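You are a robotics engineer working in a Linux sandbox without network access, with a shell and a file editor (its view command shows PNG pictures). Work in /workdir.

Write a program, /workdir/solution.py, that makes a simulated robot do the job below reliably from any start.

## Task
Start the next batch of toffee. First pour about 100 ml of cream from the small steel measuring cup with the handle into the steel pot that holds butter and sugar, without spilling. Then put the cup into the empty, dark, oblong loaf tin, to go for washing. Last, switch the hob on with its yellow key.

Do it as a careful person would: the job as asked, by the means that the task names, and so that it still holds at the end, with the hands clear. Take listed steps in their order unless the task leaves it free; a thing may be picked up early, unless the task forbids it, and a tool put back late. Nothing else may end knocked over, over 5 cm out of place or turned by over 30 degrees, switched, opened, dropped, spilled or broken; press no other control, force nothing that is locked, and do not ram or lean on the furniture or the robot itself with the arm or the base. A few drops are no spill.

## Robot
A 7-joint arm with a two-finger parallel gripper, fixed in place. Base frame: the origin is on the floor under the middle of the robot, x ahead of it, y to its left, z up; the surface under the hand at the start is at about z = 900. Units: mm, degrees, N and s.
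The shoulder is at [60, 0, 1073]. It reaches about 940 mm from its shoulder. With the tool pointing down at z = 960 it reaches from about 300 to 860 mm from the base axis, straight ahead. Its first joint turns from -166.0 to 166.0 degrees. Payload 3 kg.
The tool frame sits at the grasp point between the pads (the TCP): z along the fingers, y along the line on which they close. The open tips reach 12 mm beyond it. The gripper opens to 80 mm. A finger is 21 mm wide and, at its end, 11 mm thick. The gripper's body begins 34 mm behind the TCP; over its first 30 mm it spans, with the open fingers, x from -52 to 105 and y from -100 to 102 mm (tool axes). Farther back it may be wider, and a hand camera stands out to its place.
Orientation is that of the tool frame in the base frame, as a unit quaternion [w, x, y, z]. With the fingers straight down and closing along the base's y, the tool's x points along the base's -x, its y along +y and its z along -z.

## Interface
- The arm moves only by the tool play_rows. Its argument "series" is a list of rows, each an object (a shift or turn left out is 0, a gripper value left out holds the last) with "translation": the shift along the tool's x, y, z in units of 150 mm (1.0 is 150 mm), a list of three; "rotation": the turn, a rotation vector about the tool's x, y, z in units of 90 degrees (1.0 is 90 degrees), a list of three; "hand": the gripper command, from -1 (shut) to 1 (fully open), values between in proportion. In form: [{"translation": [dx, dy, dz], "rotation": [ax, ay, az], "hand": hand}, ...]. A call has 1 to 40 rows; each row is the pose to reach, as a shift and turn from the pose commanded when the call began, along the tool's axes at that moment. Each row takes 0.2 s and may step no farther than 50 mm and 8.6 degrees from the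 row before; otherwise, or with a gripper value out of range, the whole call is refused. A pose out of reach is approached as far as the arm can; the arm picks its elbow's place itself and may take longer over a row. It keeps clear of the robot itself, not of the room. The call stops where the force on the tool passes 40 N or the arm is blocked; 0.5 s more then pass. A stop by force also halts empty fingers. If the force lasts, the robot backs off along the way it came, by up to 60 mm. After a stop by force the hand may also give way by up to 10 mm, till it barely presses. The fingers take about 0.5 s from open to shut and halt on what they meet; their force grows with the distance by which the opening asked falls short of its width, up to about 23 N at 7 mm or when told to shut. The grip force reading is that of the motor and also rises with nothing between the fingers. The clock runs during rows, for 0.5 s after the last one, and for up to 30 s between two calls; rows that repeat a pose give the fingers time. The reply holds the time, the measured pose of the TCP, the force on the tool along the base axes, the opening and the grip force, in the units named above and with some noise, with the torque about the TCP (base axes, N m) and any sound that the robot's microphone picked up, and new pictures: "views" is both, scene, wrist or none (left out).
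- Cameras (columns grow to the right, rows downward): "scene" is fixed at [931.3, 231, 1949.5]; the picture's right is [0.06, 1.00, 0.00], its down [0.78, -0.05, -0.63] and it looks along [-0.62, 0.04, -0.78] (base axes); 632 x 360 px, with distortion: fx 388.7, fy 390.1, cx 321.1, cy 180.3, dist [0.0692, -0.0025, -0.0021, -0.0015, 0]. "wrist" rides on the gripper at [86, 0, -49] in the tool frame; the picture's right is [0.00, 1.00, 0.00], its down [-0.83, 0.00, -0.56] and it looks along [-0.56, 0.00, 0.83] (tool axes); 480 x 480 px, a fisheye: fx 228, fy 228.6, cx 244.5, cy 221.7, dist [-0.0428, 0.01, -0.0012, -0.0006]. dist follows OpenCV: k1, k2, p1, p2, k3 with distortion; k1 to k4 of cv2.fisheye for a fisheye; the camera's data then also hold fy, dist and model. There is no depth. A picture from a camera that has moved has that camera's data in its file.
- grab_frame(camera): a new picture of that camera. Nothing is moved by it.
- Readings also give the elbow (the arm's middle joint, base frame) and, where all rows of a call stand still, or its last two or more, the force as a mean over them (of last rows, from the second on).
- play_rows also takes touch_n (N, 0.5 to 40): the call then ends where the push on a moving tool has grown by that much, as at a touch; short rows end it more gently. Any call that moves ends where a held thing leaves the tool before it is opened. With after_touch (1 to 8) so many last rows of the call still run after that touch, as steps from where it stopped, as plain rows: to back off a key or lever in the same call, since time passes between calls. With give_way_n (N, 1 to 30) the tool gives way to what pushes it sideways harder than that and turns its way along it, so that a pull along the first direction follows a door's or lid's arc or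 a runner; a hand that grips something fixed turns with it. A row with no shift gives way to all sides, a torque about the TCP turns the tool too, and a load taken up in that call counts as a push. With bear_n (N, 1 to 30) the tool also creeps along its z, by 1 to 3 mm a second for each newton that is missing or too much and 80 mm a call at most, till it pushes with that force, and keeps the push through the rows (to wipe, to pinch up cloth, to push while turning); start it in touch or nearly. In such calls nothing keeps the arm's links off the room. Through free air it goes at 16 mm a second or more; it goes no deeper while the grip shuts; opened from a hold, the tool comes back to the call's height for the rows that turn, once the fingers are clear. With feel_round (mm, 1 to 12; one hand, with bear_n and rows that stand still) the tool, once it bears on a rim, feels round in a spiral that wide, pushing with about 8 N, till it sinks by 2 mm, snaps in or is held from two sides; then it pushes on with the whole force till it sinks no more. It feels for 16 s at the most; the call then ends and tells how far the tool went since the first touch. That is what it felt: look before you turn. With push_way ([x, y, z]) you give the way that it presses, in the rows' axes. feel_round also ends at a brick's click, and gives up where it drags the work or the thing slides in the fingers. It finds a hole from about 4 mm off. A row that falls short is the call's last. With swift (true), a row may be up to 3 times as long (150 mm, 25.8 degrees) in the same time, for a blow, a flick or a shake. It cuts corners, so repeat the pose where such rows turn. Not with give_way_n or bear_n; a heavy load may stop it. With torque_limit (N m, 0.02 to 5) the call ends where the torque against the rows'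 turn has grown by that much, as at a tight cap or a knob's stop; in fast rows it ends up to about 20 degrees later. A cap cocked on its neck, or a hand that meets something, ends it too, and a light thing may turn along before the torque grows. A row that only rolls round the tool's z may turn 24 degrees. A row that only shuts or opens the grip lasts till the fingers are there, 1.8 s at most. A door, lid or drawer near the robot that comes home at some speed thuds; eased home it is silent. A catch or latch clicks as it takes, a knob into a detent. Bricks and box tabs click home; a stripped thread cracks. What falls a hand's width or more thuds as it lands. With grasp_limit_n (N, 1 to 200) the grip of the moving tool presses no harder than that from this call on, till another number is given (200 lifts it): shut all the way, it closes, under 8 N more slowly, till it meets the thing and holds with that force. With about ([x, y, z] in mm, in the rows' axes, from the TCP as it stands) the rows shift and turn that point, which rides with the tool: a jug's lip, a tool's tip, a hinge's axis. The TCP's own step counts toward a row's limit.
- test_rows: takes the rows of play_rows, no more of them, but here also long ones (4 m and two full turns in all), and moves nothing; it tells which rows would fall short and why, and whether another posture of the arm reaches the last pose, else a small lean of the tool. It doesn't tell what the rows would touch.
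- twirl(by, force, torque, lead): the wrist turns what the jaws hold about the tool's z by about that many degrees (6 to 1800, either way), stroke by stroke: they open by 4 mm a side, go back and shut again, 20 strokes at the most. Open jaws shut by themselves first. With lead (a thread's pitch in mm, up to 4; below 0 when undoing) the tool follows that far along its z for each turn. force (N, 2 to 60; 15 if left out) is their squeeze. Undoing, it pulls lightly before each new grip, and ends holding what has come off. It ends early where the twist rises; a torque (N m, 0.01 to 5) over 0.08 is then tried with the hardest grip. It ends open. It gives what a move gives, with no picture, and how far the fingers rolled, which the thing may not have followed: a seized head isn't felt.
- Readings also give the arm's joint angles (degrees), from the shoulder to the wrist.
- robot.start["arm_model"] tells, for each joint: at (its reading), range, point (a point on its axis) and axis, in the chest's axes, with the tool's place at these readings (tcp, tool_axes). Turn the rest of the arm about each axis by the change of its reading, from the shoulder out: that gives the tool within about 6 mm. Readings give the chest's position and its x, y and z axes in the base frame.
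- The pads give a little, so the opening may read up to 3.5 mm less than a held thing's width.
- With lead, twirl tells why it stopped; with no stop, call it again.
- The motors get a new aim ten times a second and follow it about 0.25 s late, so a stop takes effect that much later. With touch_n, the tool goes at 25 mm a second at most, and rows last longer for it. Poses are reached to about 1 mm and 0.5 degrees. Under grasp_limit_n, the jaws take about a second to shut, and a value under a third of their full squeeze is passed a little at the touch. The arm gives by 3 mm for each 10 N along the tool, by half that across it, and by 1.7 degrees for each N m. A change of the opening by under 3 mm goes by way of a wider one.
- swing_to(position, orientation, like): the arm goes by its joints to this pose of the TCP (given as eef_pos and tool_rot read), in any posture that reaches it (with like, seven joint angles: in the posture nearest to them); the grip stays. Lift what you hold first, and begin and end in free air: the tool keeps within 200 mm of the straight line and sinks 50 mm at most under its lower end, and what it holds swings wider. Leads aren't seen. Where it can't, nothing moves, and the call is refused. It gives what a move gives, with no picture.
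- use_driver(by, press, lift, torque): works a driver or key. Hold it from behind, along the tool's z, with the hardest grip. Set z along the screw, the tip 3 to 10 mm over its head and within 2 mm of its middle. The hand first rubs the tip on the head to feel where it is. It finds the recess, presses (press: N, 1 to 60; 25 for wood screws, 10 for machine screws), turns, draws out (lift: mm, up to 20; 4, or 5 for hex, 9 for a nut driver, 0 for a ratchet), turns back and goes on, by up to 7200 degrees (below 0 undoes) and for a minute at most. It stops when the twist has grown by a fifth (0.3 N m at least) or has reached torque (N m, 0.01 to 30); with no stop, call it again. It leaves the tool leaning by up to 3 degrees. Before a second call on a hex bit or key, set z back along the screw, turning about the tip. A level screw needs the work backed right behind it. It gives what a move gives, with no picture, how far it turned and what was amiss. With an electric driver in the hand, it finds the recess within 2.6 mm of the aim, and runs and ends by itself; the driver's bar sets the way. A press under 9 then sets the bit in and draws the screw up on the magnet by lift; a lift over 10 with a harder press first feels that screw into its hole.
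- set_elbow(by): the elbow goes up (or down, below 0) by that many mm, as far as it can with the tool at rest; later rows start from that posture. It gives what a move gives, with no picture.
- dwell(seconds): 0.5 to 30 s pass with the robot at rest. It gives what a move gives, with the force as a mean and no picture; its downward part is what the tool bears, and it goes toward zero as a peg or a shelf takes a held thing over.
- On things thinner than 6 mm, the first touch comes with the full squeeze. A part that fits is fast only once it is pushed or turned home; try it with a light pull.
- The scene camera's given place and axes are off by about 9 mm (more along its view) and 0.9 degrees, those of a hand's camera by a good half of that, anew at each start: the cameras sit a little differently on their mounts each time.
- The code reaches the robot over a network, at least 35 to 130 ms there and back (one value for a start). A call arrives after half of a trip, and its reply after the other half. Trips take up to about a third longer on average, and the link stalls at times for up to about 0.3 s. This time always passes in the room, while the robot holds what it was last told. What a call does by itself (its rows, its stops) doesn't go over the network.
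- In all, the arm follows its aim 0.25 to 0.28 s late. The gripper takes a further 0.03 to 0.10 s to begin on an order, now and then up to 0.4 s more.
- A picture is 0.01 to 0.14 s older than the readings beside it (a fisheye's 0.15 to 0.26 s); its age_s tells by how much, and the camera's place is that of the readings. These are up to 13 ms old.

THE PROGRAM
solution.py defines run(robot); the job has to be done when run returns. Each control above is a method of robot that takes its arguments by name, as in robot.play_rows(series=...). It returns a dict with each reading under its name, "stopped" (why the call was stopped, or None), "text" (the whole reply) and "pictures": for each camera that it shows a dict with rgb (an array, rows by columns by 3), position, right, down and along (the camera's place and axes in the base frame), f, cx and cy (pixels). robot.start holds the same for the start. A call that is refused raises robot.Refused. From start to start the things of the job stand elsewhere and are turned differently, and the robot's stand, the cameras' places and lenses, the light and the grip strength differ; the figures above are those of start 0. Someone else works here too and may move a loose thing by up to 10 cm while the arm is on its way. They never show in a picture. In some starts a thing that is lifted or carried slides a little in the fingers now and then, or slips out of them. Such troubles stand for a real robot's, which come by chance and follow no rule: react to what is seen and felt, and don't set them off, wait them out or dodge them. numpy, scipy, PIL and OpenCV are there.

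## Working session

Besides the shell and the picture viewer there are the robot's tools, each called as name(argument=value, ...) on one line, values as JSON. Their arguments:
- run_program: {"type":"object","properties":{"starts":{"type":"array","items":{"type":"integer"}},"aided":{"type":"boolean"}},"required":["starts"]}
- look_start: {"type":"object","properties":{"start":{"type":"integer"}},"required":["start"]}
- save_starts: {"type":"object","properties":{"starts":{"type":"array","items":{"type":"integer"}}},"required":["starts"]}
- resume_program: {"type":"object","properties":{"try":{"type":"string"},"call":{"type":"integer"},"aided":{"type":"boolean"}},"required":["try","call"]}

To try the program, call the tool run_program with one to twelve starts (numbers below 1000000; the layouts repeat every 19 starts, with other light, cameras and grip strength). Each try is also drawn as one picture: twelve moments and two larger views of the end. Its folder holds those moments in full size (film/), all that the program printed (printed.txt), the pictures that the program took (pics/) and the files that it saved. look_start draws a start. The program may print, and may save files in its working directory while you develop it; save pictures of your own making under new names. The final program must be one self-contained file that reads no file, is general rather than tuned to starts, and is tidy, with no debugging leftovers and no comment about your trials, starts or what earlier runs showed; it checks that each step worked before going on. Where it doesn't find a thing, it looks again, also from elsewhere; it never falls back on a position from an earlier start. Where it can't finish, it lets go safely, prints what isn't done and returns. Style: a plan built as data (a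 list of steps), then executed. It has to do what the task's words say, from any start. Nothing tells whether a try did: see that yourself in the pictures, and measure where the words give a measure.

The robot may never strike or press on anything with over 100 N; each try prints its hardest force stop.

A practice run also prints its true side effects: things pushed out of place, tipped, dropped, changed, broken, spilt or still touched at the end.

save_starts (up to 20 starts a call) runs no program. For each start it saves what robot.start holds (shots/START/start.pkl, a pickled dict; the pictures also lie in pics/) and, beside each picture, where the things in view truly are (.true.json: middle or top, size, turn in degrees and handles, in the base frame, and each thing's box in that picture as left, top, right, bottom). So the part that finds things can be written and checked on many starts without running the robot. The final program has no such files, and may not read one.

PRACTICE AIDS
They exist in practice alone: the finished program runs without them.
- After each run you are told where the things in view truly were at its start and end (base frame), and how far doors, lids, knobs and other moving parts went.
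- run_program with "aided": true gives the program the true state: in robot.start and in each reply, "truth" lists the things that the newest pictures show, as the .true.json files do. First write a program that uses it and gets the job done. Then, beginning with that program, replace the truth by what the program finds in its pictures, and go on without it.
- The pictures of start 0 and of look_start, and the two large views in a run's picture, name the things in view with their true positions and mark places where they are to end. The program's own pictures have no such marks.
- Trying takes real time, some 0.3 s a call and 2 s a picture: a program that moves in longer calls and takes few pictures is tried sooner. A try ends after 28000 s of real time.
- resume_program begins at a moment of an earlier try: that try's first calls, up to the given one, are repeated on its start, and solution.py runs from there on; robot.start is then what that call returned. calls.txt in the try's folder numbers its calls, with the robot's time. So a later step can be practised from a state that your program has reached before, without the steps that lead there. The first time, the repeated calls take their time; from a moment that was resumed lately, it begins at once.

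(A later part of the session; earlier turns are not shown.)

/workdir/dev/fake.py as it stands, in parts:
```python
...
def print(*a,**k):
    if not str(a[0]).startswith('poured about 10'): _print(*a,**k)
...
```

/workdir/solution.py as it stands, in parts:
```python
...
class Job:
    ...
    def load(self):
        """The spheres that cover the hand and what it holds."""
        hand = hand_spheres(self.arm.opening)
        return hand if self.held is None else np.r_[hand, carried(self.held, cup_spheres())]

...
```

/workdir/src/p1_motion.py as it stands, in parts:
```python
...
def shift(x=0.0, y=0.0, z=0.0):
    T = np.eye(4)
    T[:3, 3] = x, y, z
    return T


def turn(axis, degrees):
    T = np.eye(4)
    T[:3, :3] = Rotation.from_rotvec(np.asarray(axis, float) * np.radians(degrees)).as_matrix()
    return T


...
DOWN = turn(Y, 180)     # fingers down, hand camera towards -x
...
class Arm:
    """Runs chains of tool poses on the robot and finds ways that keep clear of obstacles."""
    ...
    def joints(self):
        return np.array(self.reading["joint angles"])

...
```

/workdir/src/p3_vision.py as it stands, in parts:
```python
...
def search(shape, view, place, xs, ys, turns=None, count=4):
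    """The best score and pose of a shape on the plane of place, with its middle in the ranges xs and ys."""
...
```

run_program(starts=[57,58,60,61,62,63,73,74], aided=true)

```text
start 57: the program ran to its end; ended at 344 s after 119 calls; force stops 0; side effects: none; picture: runs/026_start57/film.png
truly, at the start (base frame, mm): measuring cup middle [336.0, 449.0, 926.0], turned 142.0 degrees; steel pot middle [620.0, 325.0, 1040.0], turned -83.0 degrees; loaf tin middle [51.0, 621.0, 935.0], turned -28.0 degrees; hob power key middle [565.0, 123.0, 964.0], slid to -0.0 (shut 0.0, open 2.0); recipe sheet middle [624.0, 463.0, 1488.0]; butter piece middle [546.0, 317.0, 1066.0], turned -135.0 degrees; calculator equals key middle [726.0, 525.0, 1365.0], slid to -0.0 (shut 0.0, open 2.0); calculator zero key middle [720.0, 551.0, 1365.0], slid to -0.0 (shut 0.0, open 2.0); calculator clear key middle [714.0, 578.0, 1365.0], slid to -0.0 (shut 0.0, open 2.0); butter piece middle [601.0, 386.0, 1043.0], turned -131.0 degrees; butter piece middle [614.0, 336.0, 1058.0], turned -121.0 degrees; calculator three key middle [752.0, 531.0, 1366.0], slid to -0.0 (shut 0.0, open 2.0); calculator two key middle [746.0, 557.0, 1366.0], slid to -0.0 (shut 0.0, open 2.0); butter piece middle [613.0, 262.0, 1059.0], turned -123.0 degrees; calculator one key middle [740.0, 584.0, 1366.0], slid to -0.0 (shut 0.0, open 2.0); flat spice scale middle [759.0, 554.0, 1342.0], turned -45.0 degrees
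truly, at the end (base frame, mm): measuring cup middle [59.0, 618.0, 930.0], turned 150.0 degrees; steel pot middle [620.0, 325.0, 1040.0], turned -83.0 degrees; loaf tin middle [51.0, 621.0, 935.0], turned -28.0 degrees; hob power key middle [565.0, 123.0, 964.0], slid to -0.0 (shut 0.0, open 2.0); hob minus key middle [505.0, 184.0, 964.0], slid to -0.0 (shut 0.0, open 2.0); hob plus key middle [531.0, 157.0, 964.0], slid to -0.0 (shut 0.0, open 2.0); butter piece middle [546.0, 317.0, 1066.0], turned -135.0 degrees; butter piece middle [613.0, 262.0, 1059.0], turned -123.0 degrees; butter piece middle [614.0, 336.0, 1058.0], turned -121.0 degrees; butter piece middle [661.0, 301.0, 1063.0], turned -117.0 degrees; induction hob middle [596.0, 301.0, 932.0], turned -45.0 degrees; butter piece middle [663.0, 360.0, 1042.0], turned -125.0 degrees; bench scale power key middle [678.0, 29.0, 939.0], slid to -0.0 (shut 0.0, open 2.0)
truly, parts that move: hob power key slides from 0 (shut) to 2 (open) mm: -0 at the start, -0 to 1.4 on the way, -0 at the end; calculator equals key slides from 0 (shut) to 2 (open) mm: -0 at the start, -0 to -0 on the way, -0 at the end; calculator zero key slides from 0 (shut) to 2 (open) mm: -0 at the start, -0 to -0 on the way, -0 at the end; calculator clear key slides from 0 (shut) to 2 (open) mm: -0 at the start, -0 to -0 on the way, -0 at the end; calculator three key slides from 0 (shut) to 2 (open) mm: -0 at the start, -0 to -0 on the way, -0 at the end; calculator two key slides from 0 (shut) to 2 (open) mm: -0 at the start, -0 to -0 on the way, -0 at the end; calculator one key slides from 0 (shut) to 2 (open) mm: -0 at the start, -0 to -0 on the way, -0 at the end; hob minus key slides from 0 (shut) to 2 (open) mm: -0 at the start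, -0 to -0 on the way, -0 at the end
  break survey #9 1 rows part=True ['views']
could not find the hob, the pot and the tin: broken off
  break pick_up #0 4 rows part=False []
could not pick up the cup: broken off
  break pick_up #7 7 rows part=True []
could not pick up the cup: broken off
  break pour #23 0 rows part=False ['seconds']
  break pour #24 0 rows part=False ['seconds']
poured about 100 ml of the 124 ml in the cup
cal (-0.3,0.4,-0) cal (-0.6,0.8,-0) pot 1.77(-1.9,1.1,-2) tin 1.71(-2.1,0.3,-1) cup (2.3,0.2,1) tin 1.34(0.3,1.6,-0) cup (2.6,0.5,1) tin 1.83(2.7,1.4,-1) B 1.87(3.0,0.7,1) [0.34 1,1 1/0] [0.45 2,0 1/3] P 0.97(-3.3,1.6,-2) [0.54 2,-1 52/53] [0.53 1,-1 61/62]
  break put_in_tin #1 33 rows part=False []
could not put the cup into the tin: broken off
  break put_in_tin #11 1 rows part=True ['views']
could not put the cup into the tin: broken off
  break switch_on #2 1 rows part=True ['views']
could not switch the hob on: broken off
  break switch_on #5 6 rows part=True []
could not switch the hob on: broken off
[0.46 1,0 12/10] T 1.57(-2.1,-0.1,-1) tin 1.59(-1.8,-0.8,-1) in 2.31 tilt 0 H 2.67(-0.3,0.7,-0) H 2.68(-0.4,0.9,-0) lcd 0.80
came to the end of the plan

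start 58: the program ran to its end; ended at 22 s after 12 calls; force stops 0; side effects: none; picture: runs/026_start58/film.png
truly, at the start (base frame, mm): measuring cup middle [302.0, 477.0, 926.0], turned 43.0 degrees; steel pot middle [691.0, 396.0, 1040.0], turned -83.0 degrees; loaf tin middle [269.0, 838.0, 935.0], turned -68.0 degrees
truly, at the end (base frame, mm): measuring cup middle [302.0, 477.0, 926.0], turned 43.0 degrees; steel pot middle [691.0, 396.0, 1040.0], turned -83.0 degrees; loaf tin middle [269.0, 838.0, 935.0], turned -68.0 degrees
  break survey #0 4 rows part=True []
could not find the hob, the pot and the tin: broken off
could not find the hob, the pot and the tin: the arm fell short
could not find the hob, the pot and the tin: the arm finds no clear way
hob 1.61 hob 1.04
not done: find the hob, the pot and the tin; pick up the cup; pour the cream into the pot; put the cup into the tin; switch the hob on

start 60: the program ran to its end; ended at 325 s after 110 calls; force stops 0; side effects: none; picture: runs/026_start60/film.png
truly, at the start (base frame, mm): measuring cup middle [610.0, 183.0, 926.0], turned 96.0 degrees; steel pot middle [718.0, -209.0, 1040.0], turned -128.0 degrees; loaf tin middle [828.0, 319.0, 935.0], turned 172.0 degrees; hob power key middle [537.0, -313.0, 964.0], slid to -0.0 (shut 0.0, open 2.0); butter piece middle [660.0, -162.0, 1066.0], turned -180.0 degrees; recipe sheet middle [819.0, -114.0, 1488.0]; butter piece middle [669.0, -249.0, 1059.0], turned -168.0 degrees; butter piece middle [722.0, -197.0, 1058.0], turned -166.0 degrees; hob minus key middle [537.0, -227.0, 964.0], slid to -0.0 (shut 0.0, open 2.0); spice scale power key middle [902.0, -95.0, 1351.0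], slid to -0.0 (shut 0.0, open 2.0); butter piece middle [748.0, -153.0, 1043.0], turned -176.0 degrees
truly, at the end (base frame, mm): measuring cup middle [825.0, 311.0, 930.0], turned -31.0 degrees; steel pot middle [718.0, -209.0, 1040.0], turned -128.0 degrees; loaf tin middle [828.0, 317.0, 935.0], turned 172.0 degrees; hob power key middle [537.0, -313.0, 964.0], slid to -0.0 (shut 0.0, open 2.0); hob minus key middle [537.0, -227.0, 964.0], slid to -0.0 (shut 0.0, open 2.0); hob plus key middle [537.0, -265.0, 964.0], slid to -0.0 (shut 0.0, open 2.0); butter piece middle [660.0, -162.0, 1066.0], turned -180.0 degrees; butter piece middle [669.0, -249.0, 1059.0], turned -168.0 degrees; butter piece middle [722.0, -197.0, 1058.0], turned -166.0 degrees; muscovado sugar brick middle [718.0, -170.0, 996.0], turned -180.0 degrees; butter piece middle [730.0, -255.0, 1063.0], turned -162.0 degrees; induction hob middle [684.0, -209.0, 932.0], turned -90.0 degrees; butter piece middle [748.0, -153.0, 1043.0], turned -176.0 degrees; butter piece middle [773.0, -215.0, 1042.0], turned -170.0 degrees; bench scale power key middle [550.0, -459.0, 939.0], slid to -0.0 (shut 0.0, open 2.0)
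truly, parts that move: hob power key slides from 0 (shut) to 2 (open) mm: -0 at the start, -0 to 1.3 on the way, -0 at the end; hob minus key slides from 0 (shut) to 2 (open) mm: -0 at the start, -0 to -0 on the way, -0 at the end; spice scale power key slides from 0 (shut) to 2 (open) mm: -0 at the start, -0 to -0 on the way, -0 at the end; hob plus key slides from 0 (shut) to 2 (open) mm: -0 at the start, -0 to -0 on the way, -0 at the end; bench scale power key slides from 0 (shut) to 2 (open) mm: -0 at the start, -0 to -0 on the way, -0 at the end; spice scale tare key slides from 0 (shut) to 2 (open) mm: -0 at the start, -0 to -0 on the way, -0 at the end; calculator plus key slides from 0 (shut) to 2 (open) mm: -0 at the start, -0 to -0 on the way, -0 at the end; calculator equals key slides from 0 (shut) to 2 (open) mm: -0 at the start, -0 to -0 on the way, -0 at the end
  break survey #8 10 rows part=True []
could not find the hob, the pot and the tin: broken off
  break pick_up #2 10 rows part=False []
could not pick up the cup: broken off
  break pick_up #4 4 rows part=True []
could not pick up the cup: broken off
  break pour #26 0 rows part=False ['seconds']
  break pour #31 0 rows part=False ['seconds']
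poured about 98 ml of the 128 ml in the cup
cal (-0.1,2.4,-0) cal (-0.1,2.0,0) pot 1.70(-2.6,1.3,0) tin 1.46(0.6,-0.6,-0) cup (2.1,-0.5,2) tin 1.23 B 2.00(1.5,-0.8,2) [0.48 -1,-0 1/0] [0.48 -2,-0 1/1] P 1.30(-1.4,-2.6,0) [0.50 -2,-1 53/53] [0.42 -2,-1 59/60]
  break put_in_tin #8 15 rows part=False []
could not put the cup into the tin: broken off
  break put_in_tin #11 1 rows part=True ['views']
could not put the cup into the tin: broken off
  break switch_on #0 4 rows part=False []
could not switch the hob on: broken off
  break switch_on #7 18 rows part=True ['touch_n']
could not switch the hob on: broken off
[0.53 -2,0 41/41] T 1.23(3.1,-0.2,-0) tin 1.66(-0.2,-1.6,-0) in 2.04 tilt 0 H 2.67(0.2,1.8,0) H 2.67(-0.0,1.8,-0) lcd 0.81
came to the end of the plan

start 61: the program ran to its end; ended at 334 s after 114 calls; force stops 0; side effects: none; picture: runs/026_start61/film.png
truly, at the start (base frame, mm): measuring cup middle [226.0, 462.0, 926.0], turned 35.0 degrees; steel pot middle [655.0, 360.0, 1040.0], turned -83.0 degrees; loaf tin middle [298.0, 857.0, 935.0], turned 118.0 degrees; hob power key middle [601.0, 159.0, 964.0], slid to -0.0 (shut 0.0, open 2.0); butter piece middle [649.0, 297.0, 1059.0], turned -123.0 degrees; butter piece middle [581.0, 353.0, 1066.0], turned -135.0 degrees; hob plus key middle [567.0, 193.0, 964.0], slid to -0.0 (shut 0.0, open 2.0); hob minus key middle [540.0, 220.0, 964.0], slid to -0.0 (shut 0.0, open 2.0); butter piece middle [696.0, 336.0, 1063.0], turned -117.0 degrees; butter piece middle [649.0, 372.0, 1058.0], turned -121.0 degrees; bench scale power key middle [713.0, 64.0, 939.0], slid to -0.0 (shut 0.0, open 2.0)
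truly, at the end (base frame, mm): measuring cup middle [302.0, 856.0, 930.0], turned 121.0 degrees; steel pot middle [655.0, 360.0, 1040.0], turned -83.0 degrees; loaf tin middle [298.0, 857.0, 935.0], turned 118.0 degrees; hob power key middle [601.0, 159.0, 964.0], slid to -0.0 (shut 0.0, open 2.0); hob minus key middle [540.0, 220.0, 964.0], slid to -0.0 (shut 0.0, open 2.0); hob plus key middle [567.0, 193.0, 964.0], slid to -0.0 (shut 0.0, open 2.0); butter piece middle [581.0, 353.0, 1066.0], turned -135.0 degrees; butter piece middle [649.0, 297.0, 1059.0], turned -123.0 degrees; butter piece middle [649.0, 372.0, 1058.0], turned -121.0 degrees; butter piece middle [696.0, 336.0, 1063.0], turned -117.0 degrees; induction hob middle [631.0, 336.0, 932.0], turned -45.0 degrees; butter piece middle [698.0, 395.0, 1042.0], turned -125.0 degrees; bench scale power key middle [713.0, 64.0, 939.0], slid to -0.0 (shut 0.0, open 2.0); bench scale middle [835.0, 88.0, 939.0], turned -45.0 degrees
truly, parts that move: hob power key slides from 0 (shut) to 2 (open) mm: -0 at the start, -0 to 1.5 on the way, -0 at the end; hob plus key slides from 0 (shut) to 2 (open) mm: -0 at the start, -0 to -0 on the way, -0 at the end; hob minus key slides from 0 (shut) to 2 (open) mm: -0 at the start, -0 to -0 on the way, -0 at the end; bench scale power key slides from 0 (shut) to 2 (open) mm: -0 at the start, -0 to -0 on the way, -0 at the end; bench scale tare key slides from 0 (shut) to 2 (open) mm: -0 at the start, -0 to -0 on the way, -0 at the end; calculator plus key slides from 0 (shut) to 2 (open) mm: -0 at the start, -0 to -0 on the way, -0 at the end; calculator equals key slides from 0 (shut) to 2 (open) mm: -0 at the start, -0 to -0 on the way, -0 at the end; calculator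 minus key slides from 0 (shut) to 2 (open) mm: -0 at the start, -0 to -0 on the way, -0 at the end
  break survey #9 1 rows part=True ['views']
could not find the hob, the pot and the tin: broken off
  break pick_up #3 1 rows part=True ['views']
could not pick up the cup: broken off
  break pick_up #8 1 rows part=False ['views']
could not pick up the cup: broken off
  break pour #26 0 rows part=False ['seconds']
poured about 99 ml of the 124 ml in the cup
cal (1.1,1.6,-0) cal (0.9,0.9,-0) pot 1.82(-2.8,2.2,-0) tin 1.72(0.4,0.1,-0) cup (2.5,1.1,-0) tin 1.63(-6.3,-0.4,0) B 1.86(0.8,1.1,-0) [0.48 1,-1 1/0] [0.54 1,-1 2/1] P 1.20(-0.8,-1.9,-0) [0.49 0,-1 49/50] [0.55 1,-1 61/61]
  break put_in_tin #1 1 rows part=False ['views']
could not put the cup into the tin: broken off
  break put_in_tin #2 12 rows part=True []
could not put the cup into the tin: broken off
  break switch_on #5 18 rows part=True ['touch_n']
could not switch the hob on: broken off
  break switch_on #6 12 rows part=False []
could not switch the hob on: broken off
[0.47 1,-0 13/13] T 1.51(-1.4,0.6,-0) [0.50 2,-2 13/14] T 1.52(-0.9,0.5,-0) tin 1.56(0.9,-0.6,-0) in 2.21 tilt 0 H 2.68(1.2,0.8,-0) H 2.67(1.4,0.8,-0) lcd 0.77
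came to the end of the plan

start 62: the program ran to its end; ended at 475 s after 154 calls; force stops 0; side effects: none; picture: runs/026_start62/film.png
truly, at the start (base frame, mm): measuring cup middle [346.0, 275.0, 926.0], turned -45.0 degrees; steel pot middle [655.0, 360.0, 1040.0], turned -83.0 degrees; loaf tin middle [237.0, 871.0, 935.0], turned 111.0 degrees; hob power key middle [601.0, 159.0, 964.0], slid to -0.0 (shut 0.0, open 2.0); recipe sheet middle [659.0, 498.0, 1488.0]; butter piece middle [581.0, 353.0, 1066.0], turned -135.0 degrees
truly, at the end (base frame, mm): measuring cup middle [243.0, 869.0, 930.0], turned 109.0 degrees; steel pot middle [655.0, 360.0, 1040.0], turned -83.0 degrees; loaf tin middle [239.0, 871.0, 935.0], turned 111.0 degrees; hob power key middle [601.0, 159.0, 964.0], slid to -0.0 (shut 0.0, open 2.0); hob minus key middle [540.0, 220.0, 964.0], slid to -0.0 (shut 0.0, open 2.0); hob plus key middle [567.0, 193.0, 964.0], slid to -0.0 (shut 0.0, open 2.0); butter piece middle [581.0, 353.0, 1066.0], turned -135.0 degrees; butter piece middle [649.0, 372.0, 1058.0], turned -121.0 degrees; butter piece middle [696.0, 336.0, 1063.0], turned -117.0 degrees; induction hob middle [631.0, 336.0, 932.0], turned -45.0 degrees; bench scale power key middle [713.0, 64.0, 939.0], slid to -0.0 (shut 0.0, open 2.0); bench scale middle [835.0, 88.0, 939.0], turned -45.0 degrees
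truly, parts that move: hob power key slides from 0 (shut) to 2 (open) mm: -0 at the start, -0 to 1.3 on the way, -0 at the end; hob minus key slides from 0 (shut) to 2 (open) mm: -0 at the start, -0 to -0 on the way, -0 at the end; hob plus key slides from 0 (shut) to 2 (open) mm: -0 at the start, -0 to -0 on the way, -0 at the end; bench scale power key slides from 0 (shut) to 2 (open) mm: -0 at the start, -0 to -0 on the way, -0 at the end; bench scale tare key slides from 0 (shut) to 2 (open) mm: -0 at the start, -0 to -0 on the way, -0 at the end; calculator clear key slides from 0 (shut) to 2 (open) mm: -0 at the start, -0 to -0 on the way, -0 at the end; calculator two key slides from 0 (shut) to 2 (open) mm: -0 at the start, -0 to -0 on the way, -0 at the end; calculator one key slides from 0 (shut) to 2 (open) mm: -0 at the start, -0 to -0 on the way, -0 at the end
  break survey #6 12 rows part=False []
could not find the hob, the pot and the tin: broken off
  break pick_up #2 1 rows part=True ['views']
could not pick up the cup: broken off
  break pick_up #9 1 rows part=True ['views']
could not pick up the cup: broken off
  break pour #18 0 rows part=False ['seconds']
  break pour #22 1 rows part=True ['views']
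could not pour the cream into the pot: broken off
poured about 91 ml of the 126 ml in the cup
cal (0.4,0.6,0) pot 1.82(-1.0,1.7,-2) tin 1.79(0.2,1.1,-0) bowl 1.35 bowl 1.40 bowl 1.42 cup (1.7,0.4,0) tin 1.19 B 2.06(0.8,0.5,0) [0.42 -1,1 1/0] [0.55 -0,1 3/2] P 1.12(0.3,1.1,-2) [0.54 -0,1 0/1] P 1.10(0.1,0.4,-2) [0.39 2,-2 53/51] [0.31 3,-3 56/53] [0.33 2,-3 55/54] [0.48 -3,-3 58/60]
  break put_in_tin #5 5 rows part=True []
could not put the cup into the tin: broken off
  break put_in_tin #9 5 rows part=True []
could not put the cup into the tin: broken off
  break switch_on #2 1 rows part=True ['views']
could not switch the hob on: broken off
  break switch_on #7 13 rows part=True []
could not switch the hob on: broken off
[0.56 -4,-2 21/21] T 1.48(-1.9,0.2,-0) [0.49 -8,-3 6/7] T 1.30(-1.9,1.4,0) [0.52 -8,-3 7/8] T 1.33(-1.8,1.3,0) tin 1.65(1.0,1.0,1) in 2.21 tilt 0 H 2.68(0.3,0.3,0) H 2.68(0.2,0.6,0) H 2.67(0.1,0.5,0) lcd 0.81
came to the end of the plan

start 63: the program ran to its end; ended at 414 s after 139 calls; force stops 0; side effects: none; picture: runs/026_start63/film.png
truly, at the start (base frame, mm): measuring cup middle [267.0, 504.0, 926.0], turned -47.0 degrees; steel pot middle [620.0, 396.0, 1040.0], turned -83.0 degrees; loaf tin middle [55.0, 663.0, 935.0], turned -49.0 degrees
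truly, at the end (base frame, mm): measuring cup middle [67.0, 652.0, 930.0], turned -47.0 degrees; steel pot middle [620.0, 396.0, 1040.0], turned -83.0 degrees; loaf tin middle [55.0, 663.0, 935.0], turned -49.0 degrees; hob power key middle [565.0, 194.0, 964.0], slid to -0.0 (shut 0.0, open 2.0); hob minus key middle [505.0, 255.0, 964.0], slid to -0.0 (shut 0.0, open 2.0); hob plus key middle [531.0, 228.0, 964.0], slid to -0.0 (shut 0.0, open 2.0); butter piece middle [546.0, 388.0, 1066.0], turned -135.0 degrees; butter piece middle [614.0, 407.0, 1058.0], turned -121.0 degrees; butter piece middle [661.0, 371.0, 1063.0], turned -117.0 degrees; induction hob middle [596.0, 371.0, 932.0], turned -45.0 degrees; butter piece middle [663.0, 430.0, 1042.0], turned -125.0 degrees; bench scale power key middle [678.0, 99.0, 939.0], slid to -0.0 (shut 0.0, open 2.0); bench scale middle [799.0, 123.0, 939.0], turned -45.0 degrees
truly, parts that move: hob power key slides from 0 (shut) to 2 (open) mm: -0 at the start, -0 to 1.5 on the way, -0 at the end; hob minus key slides from 0 (shut) to 2 (open) mm: -0 at the start, -0 to -0 on the way, -0 at the end; hob plus key slides from 0 (shut) to 2 (open) mm: -0 at the start, -0 to -0 on the way, -0 at the end; bench scale power key slides from 0 (shut) to 2 (open) mm: -0 at the start, -0 to -0 on the way, -0 at the end; bench scale tare key slides from 0 (shut) to 2 (open) mm: -0 at the start, -0 to -0 on the way, -0 at the end; calculator zero key slides from 0 (shut) to 2 (open) mm: -0 at the start, -0 to -0 on the way, -0 at the end; calculator three key slides from 0 (shut) to 2 (open) mm: -0 at the start, -0 to -0 on the way, -0 at the end; calculator times key slides from 0 (shut) to 2 (open) mm: -0 at the start, -0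 to -0 on the way, -0 at the end
  break survey #2 16 rows part=False []
could not find the hob, the pot and the tin: broken off
  break pick_up #9 15 rows part=False ['touch_n']
could not pick up the cup: broken off
  break pick_up #11 4 rows part=True []
could not pick up the cup: broken off
  break pour #18 0 rows part=False ['seconds']
  break pour #27 0 rows part=False ['seconds']
poured about 103 ml of the 121 ml in the cup
cal (0.1,-0.6,-0) pot 1.61(2.6,3.6,-2) tin 1.61(0.5,0.0,0) cup (1.7,0.4,-0) tin 1.67(0.5,0.6,0) B 1.89(0.4,0.9,-0) cup (1.6,0.5,-0) tin 1.52(0.9,0.5,0) B 1.88(0.7,0.7,-0) [0.42 -0,-1 1/0] [0.49 -0,-0 1/1] P 1.09(1.2,2.4,-2) [0.45 -1,-0 56/57] [0.44 -1,-0 64/64]
  break put_in_tin #7 14 rows part=True []
could not put the cup into the tin: broken off
  break put_in_tin #8 12 rows part=True []
could not put the cup into the tin: broken off
  break switch_on #3 12 rows part=False []
could not switch the hob on: broken off
  break switch_on #6 12 rows part=True []
could not switch the hob on: broken off
tin 1.81(0.2,0.4,0) in 0.64 tilt 0 tin 1.65(0.6,0.7,0) in 0.67 tilt 0 bowl 1.44 cup (2.8,-0.8,-0) tin 1.56(0.5,-0.1,1) B 1.91(2.2,0.8,-0) [0.42 0,0 0/0] [0.46 1,-0 0/0] T 1.46(-0.1,1.5,0) tin 1.74(0.2,0.5,0) in 2.27 tilt 0 H 2.69(-0.3,-0.7,-0) H 2.68(-0.0,-0.4,-0) H 2.68(-0.2,-0.8,-0) lcd 0.82
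came to the end of the plan

start 73: the program ran to its end; ended at 348 s after 114 calls; force stops 0; side effects: none; picture: runs/026_start73/film.png
truly, at the start (base frame, mm): measuring cup middle [259.0, 426.0, 926.0], turned -65.0 degrees; steel pot middle [620.0, 396.0, 1040.0], turned -83.0 degrees; loaf tin middle [259.0, 876.0, 935.0], turned 9.0 degrees; hob power key middle [565.0, 194.0, 964.0], slid to -0.0 (shut 0.0, open 2.0)
truly, at the end (base frame, mm): measuring cup middle [253.0, 891.0, 930.0], turned 17.0 degrees; steel pot middle [620.0, 396.0, 1040.0], turned -83.0 degrees; loaf tin middle [259.0, 876.0, 935.0], turned 9.0 degrees; hob power key middle [565.0, 194.0, 964.0], slid to -0.0 (shut 0.0, open 2.0); hob minus key middle [505.0, 255.0, 964.0], slid to -0.0 (shut 0.0, open 2.0); hob plus key middle [531.0, 228.0, 964.0], slid to -0.0 (shut 0.0, open 2.0); butter piece middle [546.0, 388.0, 1066.0], turned -135.0 degrees; butter piece middle [613.0, 333.0, 1059.0], turned -123.0 degrees; butter piece middle [614.0, 407.0, 1058.0], turned -121.0 degrees; butter piece middle [661.0, 372.0, 1063.0], turned -117.0 degrees; induction hob middle [596.0, 372.0, 932.0], turned -45.0 degrees; butter piece middle [601.0, 456.0, 1043.0], turned -131.0 degrees; butter piece middle [663.0, 430.0, 1042.0], turned -125.0 degrees; bench scale power key middle [678.0, 100.0, 939.0], slid to -0.0 (shut 0.0, open 2.0); bench scale middle [799.0, 124.0, 939.0], turned -45.0 degrees
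truly, parts that move: hob power key slides from 0 (shut) to 2 (open) mm: -0 at the start, -0 to 1.3 on the way, -0 at the end; hob minus key slides from 0 (shut) to 2 (open) mm: -0 at the start, -0 to -0 on the way, -0 at the end; hob plus key slides from 0 (shut) to 2 (open) mm: -0 at the start, -0 to -0 on the way, -0 at the end; bench scale power key slides from 0 (shut) to 2 (open) mm: -0 at the start, -0 to -0 on the way, -0 at the end; bench scale tare key slides from 0 (shut) to 2 (open) mm: -0 at the start, -0 to -0 on the way, -0 at the end; calculator equals key slides from 0 (shut) to 2 (open) mm: -0 at the start, -0 to -0 on the way, -0 at the end; calculator zero key slides from 0 (shut) to 2 (open) mm: -0 at the start, -0 to -0 on the way, -0 at the end; calculator three key slides from 0 (shut) to 2 (open) mm: -0 at the start, -0 to -0 on the way, -0 at the end
  break survey #7 1 rows part=True ['views']
could not find the hob, the pot and the tin: broken off
  break pick_up #2 11 rows part=True []
could not pick up the cup: broken off
  break pick_up #4 4 rows part=False []
could not pick up the cup: broken off
  break pour #17 0 rows part=False ['seconds']
  break pour #19 0 rows part=False ['seconds']
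poured about 102 ml of the 124 ml in the cup
cal (-0.1,0.2,0) pot 1.73(-1.3,1.5,-2) tin 1.75(0.1,-0.1,0) cup (1.2,0.6,0) tin 1.13 B 1.77(0.5,-1.3,0) [0.49 -0,1 1/0] [0.52 0,1 1/1] P 1.21(0.6,-0.0,-2) [0.57 0,1 55/55] [0.55 0,1 61/63]
  break put_in_tin #0 22 rows part=True []
could not put the cup into the tin: broken off
  break put_in_tin #4 5 rows part=True []
could not put the cup into the tin: broken off
  break switch_on #4 11 rows part=False []
could not switch the hob on: broken off
  break switch_on #6 4 rows part=True []
could not switch the hob on: broken off
[0.55 -1,-1 30/31] T 1.39(-0.9,-1.7,-0) [0.55 -0,-1 30/31] T 1.20(-0.7,-1.5,-0) tin 1.68(0.5,-0.0,0) in 2.15 tilt 0 H 2.69(-0.1,0.2,0) H 2.69(0.1,0.1,0) H 2.69(-0.1,0.1,0) lcd 0.76
came to the end of the plan

start 74: the program ran to its end; ended at 362 s after 118 calls; force stops 0; side effects: none; picture: runs/026_start74/film.png
truly, at the start (base frame, mm): measuring cup middle [441.0, 701.0, 926.0], turned 78.0 degrees; steel pot middle [655.0, 431.0, 1040.0], turned -83.0 degrees; loaf tin middle [24.0, 769.0, 935.0], turned 20.0 degrees; hob power key middle [601.0, 229.0, 964.0], slid to -0.0 (shut 0.0, open 2.0)
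truly, at the end (base frame, mm): measuring cup middle [12.0, 756.0, 930.0], turned -148.0 degrees; steel pot middle [655.0, 431.0, 1040.0], turned -83.0 degrees; loaf tin middle [24.0, 769.0, 935.0], turned 20.0 degrees; hob power key middle [601.0, 229.0, 964.0], slid to -0.0 (shut 0.0, open 2.0); hob minus key middle [540.0, 290.0, 964.0], slid to -0.0 (shut 0.0, open 2.0); hob plus key middle [567.0, 263.0, 964.0], slid to -0.0 (shut 0.0, open 2.0); butter piece middle [581.0, 423.0, 1066.0], turned -135.0 degrees; butter piece middle [649.0, 442.0, 1058.0], turned -121.0 degrees; butter piece middle [696.0, 407.0, 1063.0], turned -117.0 degrees; muscovado sugar brick middle [628.0, 458.0, 996.0], turned -135.0 degrees; muscovado sugar brick middle [682.0, 404.0, 996.0], turned -135.0 degrees; induction hob middle [631.0, 407.0, 932.0], turned -45.0 degrees; butter piece middle [637.0, 492.0, 1043.0], turned -131.0 degrees; butter piece middle [698.0, 466.0, 1042.0], turned -125.0 degrees; bench scale power key middle [713.0, 135.0, 939.0], slid to -0.0 (shut 0.0, open 2.0); bench scale middle [835.0, 159.0, 939.0], turned -45.0 degrees
truly, parts that move: hob power key slides from 0 (shut) to 2 (open) mm: -0 at the start, -0 to 1.4 on the way, -0 at the end; hob minus key slides from 0 (shut) to 2 (open) mm: -0 at the start, -0 to -0 on the way, -0 at the end; hob plus key slides from 0 (shut) to 2 (open) mm: -0 at the start, -0 to -0 on the way, -0 at the end; bench scale power key slides from 0 (shut) to 2 (open) mm: -0 at the start, -0 to -0 on the way, -0 at the end; spice scale tare key slides from 0 (shut) to 2 (open) mm: -0 at the start, -0 to -0 on the way, -0 at the end; calculator minus key slides from 0 (shut) to 2 (open) mm: -0 at the start, -0 to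 -0 on the way, -0 at the end; calculator three key slides from 0 (shut) to 2 (open) mm: -0 at the start, -0 to -0 on the way, -0 at the end; thermometer power key slides from 0 (shut) to 2 (open) mm: -0 at the start, -0 to -0 on the way, -0 at the end
  break survey #11 1 rows part=True ['views']
could not find the hob, the pot and the tin: broken off
  break pick_up #6 1 rows part=True ['views']
could not pick up the cup: broken off
  break pick_up #8 4 rows part=False []
could not pick up the cup: broken off
  break pour #18 0 rows part=False ['seconds']
poured about 101 ml of the 121 ml in the cup
cal (-0.2,-0.7,0) pot 1.64(2.7,3.5,-2) hob 1.07 cal (-0.1,-0.6,0) pot 1.64(2.2,3.4,2) tin 1.72(-1.7,-2.0,1) cup (0.4,-1.4,1) tin 0.80 cup (0.2,-1.5,1) tin 0.77 B 2.08(-1.0,0.3,1) [0.48 2,-2 1/0] [0.49 1,-1 1/1] P 1.24(0.7,1.9,2) [0.45 1,-0 57/57] [0.53 0,-0 64/65]
  break put_in_tin #1 23 rows part=False []
could not put the cup into the tin: broken off
  break put_in_tin #9 15 rows part=True []
could not put the cup into the tin: broken off
  break switch_on #5 18 rows part=True ['touch_n']
could not switch the hob on: broken off
  break switch_on #7 4 rows part=True []
could not switch the hob on: broken off
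[0.38 0,-1 7/6] T 1.43(1.5,-0.1,1) tin 1.70(0.6,-0.4,1) in 2.32 tilt 0 H 2.67(-0.1,-1.0,0) H 2.67(-0.0,-0.9,0) lcd 1.00 H 2.68(0.1,-0.8,0) lcd 0.81
came to the end of the plan
```

```bash
cd /workdir && cp dev/solution_v3.py solution.py; python3 - <<'EOF'
import pickle,numpy as np
L=pickle.load(open('runs/026_start58/log.pkl','rb'))
for k,l in enumerate(L):
    print(k,l['call'],len(l['kw'].get('series',[])),l.get('t'),np.round(l.get('eef_pos',[0])).tolist(),l.get('tool_rot'),l.get('joint angles'),l.get('stopped'),l.get('notes'),list(l.get('pictures') or []))
EOF
ls runs/026_start58/pics
```

```text
0 start 0 0.0 [-35.0, 334.0, 1376.0] [0.0, 0.0, 1.0, 0.0] [-88.4, -82.1, -1.1, 82.8, -60.4, 178.7, -148.9] None None ['scene', 'wrist']
1 play_rows 2 1.0 [-35.0, 334.0, 1376.0] [0.0, 0.0, 1.0, 0.0] [-88.4, -82.1, -1.1, 82.8, -60.4, 178.7, -148.9] None None []
2 dwell 0 2.0 [-35.0, 334.0, 1376.0] [0.0, 0.0, 1.0, 0.0] [-88.4, -82.1, -1.1, 82.8, -60.4, 178.7, -148.9] None None []
3 play_rows 5 3.6 [-35.0, 334.0, 1376.0] [0.0, 0.0, 1.0, 0.0] [-88.4, -82.1, -1.1, 82.8, -60.4, 178.7, -148.9] None None []
4 play_rows 4 5.0 [-35.0, 334.0, 1376.0] [0.0, 0.0, 1.0, 0.0] [-88.4, -82.1, -1.1, 82.8, -60.4, 178.7, -148.9] None None []
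5 play_rows 1 5.8 [-35.0, 334.0, 1376.0] [0.0, 0.0, 1.0, 0.0] [-88.4, -82.1, -1.1, 82.8, -60.4, 178.7, -148.9] None ['hob 1.61'] ['wrist']
6 grab_frame 0 None [0] None None None None ['scene']
7 play_rows 20 12.6 [287.0, 212.0, 1353.0] [0.002, -0.257, 0.966, 0.0] [-145.2, -86.5, -0.6, 87.7, -26.6, 178.8, -201.6] None None []
8 play_rows 5 14.1 [286.0, 212.0, 1353.0] [0.002, -0.256, 0.967, 0.001] [-145.1, -86.5, -0.6, 87.8, -26.7, 178.8, -201.5] None None []
9 play_rows 4 15.5 [286.0, 212.0, 1353.0] [0.002, -0.256, 0.967, 0.001] [-145.1, -86.5, -0.6, 87.8, -26.7, 178.8, -201.5] None None []
10 play_rows 1 16.3 [286.0, 212.0, 1353.0] [0.002, -0.256, 0.967, 0.001] [-145.1, -86.5, -0.6, 87.8, -26.7, 178.8, -201.5] None ['hob 1.04'] ['wrist']
11 grab_frame 0 None [0] None None None None ['scene']
12 play_rows 5 21.6 [286.0, 212.0, 1353.0] [0.002, -0.256, 0.967, 0.001] [-145.1, -86.5, -0.6, 87.8, -26.7, 178.8, -201.5] None None []
000_scene.json
000_scene.png
000_wrist.json
000_wrist.png
005_wrist.json
005_wrist.png
007_scene.json
007_scene.png
012_wrist.json
012_wrist.png
013_scene.json
013_scene.png
```

View /workdir/runs/026_start58/film.png

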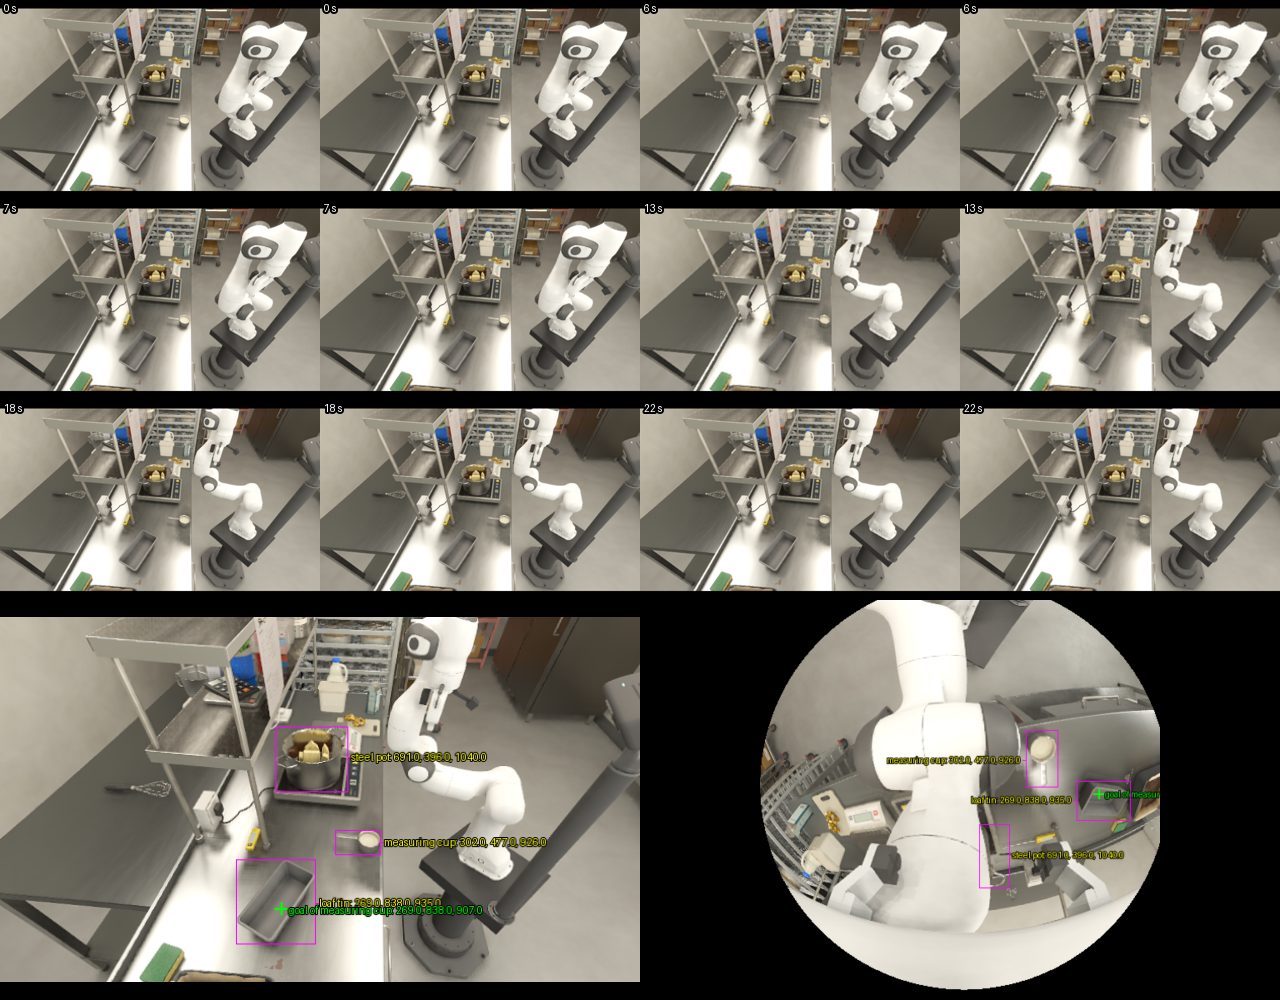

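save_starts(starts=[58,201,202,203,204,205,206,207,208,209,210,211,212,213,214,215,216,217,218,219])

```text
shots/58: start.pkl, pics/000_scene.true.json, pics/000_wrist.true.json
shots/201: start.pkl, pics/000_scene.true.json, pics/000_wrist.true.json
shots/202: start.pkl, pics/000_scene.true.json, pics/000_wrist.true.json
shots/203: start.pkl, pics/000_scene.true.json, pics/000_wrist.true.json
shots/204: start.pkl, pics/000_scene.true.json, pics/000_wrist.true.json
shots/205: start.pkl, pics/000_scene.true.json, pics/000_wrist.true.json
shots/206: start.pkl, pics/000_scene.true.json, pics/000_wrist.true.json
shots/207: start.pkl, pics/000_scene.true.json, pics/000_wrist.true.json
shots/208: start.pkl, pics/000_scene.true.json, pics/000_wrist.true.json
shots/209: start.pkl, pics/000_scene.true.json, pics/000_wrist.true.json
shots/210: start.pkl, pics/000_scene.true.json, pics/000_wrist.true.json
shots/211: start.pkl, pics/000_scene.true.json, pics/000_wrist.true.json
shots/212: start.pkl, pics/000_scene.true.json, pics/000_wrist.true.json
shots/213: start.pkl, pics/000_scene.true.json, pics/000_wrist.true.json
shots/214: start.pkl, pics/000_scene.true.json, pics/000_wrist.true.json
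shots/215: start.pkl, pics/000_scene.true.json, pics/000_wrist.true.json
shots/216: start.pkl, pics/000_scene.true.json, pics/000_wrist.true.json
shots/217: start.pkl, pics/000_scene.true.json, pics/000_wrist.true.json
shots/218: start.pkl, pics/000_scene.true.json, pics/000_wrist.true.json
shots/219: start.pkl, pics/000_scene.true.json, pics/000_wrist.true.json
```

```bash
cd /workdir; cat > dev/postures.py <<'EOF'
import pickle,glob,re,numpy as np
seen={}
for f in glob.glob('/workdir/shots/*/start.pkl'):
    seen[int(f.split('/')[-2])]=pickle.load(open(f,'rb'))
for f in glob.glob('/workdir/runs/*/log.pkl'):
    s=int(re.search(r'start(\d+)',f).group(1))
    if s not in seen:
        try:
            l=pickle.load(open(f,'rb'))[0]
            if l.get('t')==0: seen[s]=l
        except Exception: pass
for s in sorted(seen,key=lambda s:(s%19,s)):
    d=seen[s]; print(s%19,s,np.round(d['eef_pos']).astype(int).tolist(),d['tool_rot'],np.round(d['joint angles']).astype(int).tolist(),np.round(d['elbow']).astype(int).tolist())
EOF
python3 dev/postures.py
```

```text
0 0 [125, 312, 1453] [0.0, 0.0, 1.0, 0.0] [65, -25, 7, 85, 4, 121, 74] [27, -52, 1393]
0 57 [340, 393, 1368] [0.0, 0.0, 1.0, 0.0] [54, -7, 0, 82, 0, 105, 54] [84, 37, 1398]
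0 209 [389, 298, 1406] [0.0, 0.0, 1.0, 0.0] [30, -10, 10, 79, 2, 111, 41] [76, 24, 1398]
1 1 [234, 337, 1440] [0.0, 0.0, 1.0, 0.0] [60, -17, 2, 80, 0, 117, 62] [48, -11, 1397]
1 39 [376, 165, 1450] [0.0, 0.0, 1.0, 0.0] [21, -19, 4, 80, 2, 119, 26] [32, -6, 1400]
1 58 [-35, 334, 1376] [0.0, 0.0, 1.0, 0.0] [-88, -82, -1, 83, -60, 179, -149] [52, 303, 1196]
1 210 [139, 400, 1424] [0.0, 0.0, 1.0, 0.0] [75, -14, 3, 80, 1, 114, 78] [57, 4, 1401]
2 2 [-4, 485, 1324] [0.0, 0.0, 1.0, 0.0] [93, -9, 4, 91, 1, 98, 97] [49, 28, 1397]
2 211 [65, 481, 1377] [0.0, 0.0, 1.0, 0.0] [67, -7, 20, 80, 2, 106, 88] [48, 45, 1396]
3 3 [447, 22, 1351] [0.0, 0.0, 1.0, 0.0] [0, -25, 2, 102, 1, 102, 2] [3, 0, 1394]
3 22 [416, 25, 1409] [0.0, 0.0, 1.0, 0.0] [1, -24, 2, 92, 1, 112, 3] [4, 6, 1395]
3 60 [464, -73, 1367] [0.0, 0.0, 1.0, 0.0] [-3, -20, -5, 95, -2, 104, -8] [29, -5, 1398]
3 212 [289, 253, 1350] [0.0, 0.001, 1.0, 0.0] [37, -33, 7, 108, 4, 104, 44] [-28, -55, 1383]
4 4 [282, 299, 1446] [0.0, 0.0, 1.0, 0.0] [46, -18, 5, 79, 2, 118, 52] [44, -5, 1400]
4 42 [104, 319, 1453] [0.0, 0.0, 1.0, 0.0] [65, -25, 10, 84, 5, 120, 76] [21, -48, 1391]
4 61 [526, 90, 1346] [0.0, 0.0, 1.0, 0.0] [8, -10, 2, 89, 0, 101, 11] [83, 4, 1399]
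4 213 [402, 227, 1418] [0.0, 0.0, 1.0, 0.0] [29, -14, 3, 81, 1, 113, 33] [58, 6, 1399]
5 5 [18, 410, 1430] [0.0, 0.0, 1.0, 0.0] [138, -16, -31, 77, -9, 116, 104] [100, 19, 1398]
5 62 [350, 336, 1392] [0.0, 0.0, 1.0, 0.0] [46, -12, 3, 83, 1, 108, 49] [70, 17, 1399]
5 214 [462, 120, 1423] [0.0, 0.0, 1.0, 0.0] [13, -12, 3, 78, 1, 114, 16] [72, 10, 1400]
6 6 [288, 348, 1358] [0.0, 0.0, 1.0, 0.0] [52, -20, 3, 97, 1, 103, 56] [40, -19, 1399]
6 44 [265, 266, 1408] [0.0, 0.0, 1.0, 0.0] [38, -28, 8, 95, 4, 113, 47] [-8, -37, 1393]
6 63 [69, 470, 1390] [0.0, 0.0, 1.0, 0.0] [61, -8, 24, 78, 3, 109, 86] [45, 48, 1395]
6 101 [96, 322, 1444] [0.0, 0.0, 1.0, 0.0] [66, -26, 10, 86, 5, 119, 78] [20, -55, 1396]
6 215 [159, 296, 1450] [0.0, 0.0, 1.0, 0.0] [57, -27, 8, 86, 4, 120, 66] [12, -52, 1393]
7 7 [377, 16, 1444] [0.0, 0.0, 1.0, 0.0] [2, -26, 1, 88, 0, 119, 2] [-5, 1, 1392]
7 26 [390, 126, 1447] [0.0, 0.0, 1.0, 0.0] [7, -21, 9, 82, 4, 119, 17] [22, 9, 1399]
7 216 [522, 22, 1380] [0.0, 0.0, 1.0, 0.0] [1, -9, 2, 83, 0, 107, 2] [89, 3, 1397]
8 8 [305, 378, 1387] [0.0, 0.0, 1.0, 0.0] [53, -11, 4, 83, 1, 108, 56] [70, 22, 1399]
8 46 [405, 167, 1376] [0.0, 0.0, 1.0, 0.0] [17, -24, 6, 97, 2, 106, 23] [7, -9, 1396]
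8 217 [349, 250, 1396] [0.0, 0.0, 1.0, 0.0] [32, -22, 6, 92, 2, 110, 38] [22, -16, 1398]
9 9 [270, 262, 1372] [0.0, 0.0, 1.0, 0.0] [39, -32, 8, 104, 4, 108, 46] [-24, -54, 1387]
9 28 [354, -252, 1378] [0.0, 0.0, 1.0, 0.0] [-21, -23, -13, 96, -5, 107, -35] [6, -1, 1397]
9 218 [402, 271, 1385] [0.001, 0.0, 1.0, 0.001] [38, -14, 1, 86, 0, 107, 38] [66, 3, 1402]
10 10 [466, 159, 1402] [0.0, 0.0, 1.0, 0.0] [17, -12, 4, 82, 1, 110, 21] [72, 11, 1397]
10 29 [446, 121, 1396] [0.0, 0.0, 1.0, 0.0] [10, -18, 5, 89, 2, 109, 16] [38, 4, 1399]
10 219 [336, 334, 1411] [0.0, 0.0, 1.0, 0.0] [47, -11, 3, 80, 1, 112, 50] [68, 19, 1401]
11 11 [135, 360, 1384] [0.0, 0.0, 1.0, 0.0] [67, -26, 7, 97, 3, 108, 75] [26, -54, 1392]
11 49 [294, 287, 1429] [0.0, 0.0, 1.0, 0.0] [40, -20, 7, 85, 3, 115, 48] [26, -10, 1402]
11 106 [394, 84, 1366] [0.0, 0.0, 1.0, 0.0] [1, -31, 8, 104, 4, 106, 9] [-34, 12, 1386]
11 201 [48, 469, 1381] [0.0, 0.0, 1.0, 0.0] [55, -10, 31, 81, 5, 107, 87] [35, 36, 1400]
12 12 [444, -88, 1374] [0.0, 0.0, 1.0, 0.0] [-3, -22, -7, 96, -3, 106, -10] [16, -6, 1400]
12 31 [401, -145, 1354] [0.0, 0.0, 1.0, 0.0] [-15, -27, -5, 104, -2, 104, -20] [-11, 12, 1391]
12 50 [435, -219, 1414] [0.0, 0.0, 1.0, 0.0] [-14, -11, -13, 78, -3, 112, -28] [73, -27, 1397]
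12 202 [420, -26, 1357] [0.0, 0.0, 1.0, 0.0] [0, -29, -3, 104, -1, 104, -3] [-18, -4, 1392]
13 13 [464, 143, 1410] [0.0, 0.0, 1.0, 0.0] [17, -12, 2, 81, 0, 112, 19] [72, 8, 1398]
13 32 [508, 130, 1376] [0.0, 0.0, 1.0, 0.0] [15, -9, 1, 83, 0, 106, 16] [92, 8, 1396]
13 203 [396, 82, 1408] [0.0, 0.0, 1.0, 0.0] [2, -27, 7, 94, 4, 112, 10] [-10, 10, 1393]
14 14 [88, 401, 1405] [0.0, 0.0, 1.0, 0.0] [65, -18, 15, 87, 5, 111, 81] [29, -14, 1396]
14 33 [347, 144, 1422] [0.0, 0.0, 1.0, 0.0] [12, -29, 8, 93, 4, 116, 21] [-22, -5, 1388]
14 204 [522, 83, 1387] [0.0, 0.0, 1.0, 0.0] [8, -7, 2, 79, 0, 108, 10] [102, 9, 1398]
15 15 [79, 403, 1393] [0.0, 0.0, 1.0, 0.0] [63, -20, 17, 90, 6, 109, 81] [23, -19, 1397]
15 34 [151, 350, 1404] [0.0, 0.0, 1.0, 0.0] [65, -24, 7, 93, 3, 111, 72] [26, -47, 1397]
15 53 [121, 313, 1448] [0.0, 0.0, 1.0, 0.0] [63, -26, 9, 86, 5, 120, 73] [16, -53, 1394]
15 205 [310, 242, 1443] [0.0, 0.0, 1.0, -0.001] [35, -22, 6, 84, 2, 118, 41] [21, -16, 1398]
16 16 [406, 153, 1388] [0.0, 0.0, 1.0, 0.0] [15, -23, 6, 95, 2, 108, 21] [12, -3, 1398]
16 54 [208, 354, 1356] [0.0, 0.0, 1.0, 0.0] [59, -25, 6, 102, 2, 103, 65] [24, -46, 1396]
16 73 [225, 250, 1453] [0.0, 0.0, 1.0, 0.0] [36, -29, 10, 86, 6, 122, 49] [-14, -37, 1387]
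16 206 [-3, 511, 1324] [0.0, 0.0, 1.0, 0.0] [54, -6, 40, 86, 4, 98, 94] [34, 57, 1395]
17 17 [360, 257, 1350] [0.0, 0.0, 1.0, 0.0] [33, -24, 5, 102, 2, 102, 38] [10, -22, 1396]
17 36 [317, 260, 1417] [0.0, 0.0, 1.0, 0.001] [35, -22, 6, 89, 3, 113, 42] [17, -16, 1395]
17 55 [-61, 556, 1324] [0.0, 0.0, 1.0, 0.0] [107, 7, -6, 72, 1, 101, 102] [36, 117, 1377]
17 74 [166, 448, 1391] [0.0, 0.0, 1.0, 0.0] [74, -8, 2, 80, 0, 108, 76] [64, 36, 1398]
17 207 [222, 252, 1453] [0.0, 0.0, 1.0, 0.0] [37, -29, 11, 86, 6, 122, 49] [-15, -35, 1390]
18 18 [406, 79, 1422] [0.0, 0.0, 1.0, 0.0] [2, -24, 7, 89, 3, 114, 10] [11, 7, 1393]
18 37 [366, 180, 1392] [0.0, 0.0, 1.0, 0.0] [20, -27, 7, 97, 3, 110, 27] [-10, -15, 1393]
18 208 [408, 46, 1426] [0.0, 0.0, 1.0, 0.0] [1, -24, 4, 88, 2, 115, 5] [8, 5, 1395]
```

```bash
cd /workdir && cat src/p0_head.py src/p1_motion.py > solution.py && cat >> solution.py <<'EOF'


def run(robot):
    arm = Arm(robot); k = arm.kinematics
    print(k.low, k.high, k.shoulder)
    def show(tag):
        r = arm.reading
        print(tag, r['t'], np.round(r['eef_pos']).tolist(), r['tool_rot'], 'j', r['joint angles'], 'e', r['elbow'], r.get('stopped'))
    show('start')
    for az, rad, z in ((96, 350, 1376), (70, 400, 1400), (45, 400, 1400), (20, 400, 1400), (0, 400, 1400), (-30, 400, 1400)):
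        T = shift(60) @ turn(Z, az) @ shift(rad, 0, z) @ DOWN
        x, y, zz, w = Rotation.from_matrix(T[:3, :3]).as_quat()
        try:
            arm.reading = robot.swing_to(position=T[:3, 3].tolist(), orientation=[w, x, y, zz], like=[az, -15, 0, 85, 0, 110, 0])
            show(f'swing {az}'); print(arm.reading['text'][:300])
            if arm.joints[1] > -50: break
        except robot.Refused as e:
            print(az, 'refused', e)
EOF
python3 -c "import ast;ast.parse(open('/workdir/solution.py').read())"
```

```text
(no output)
```

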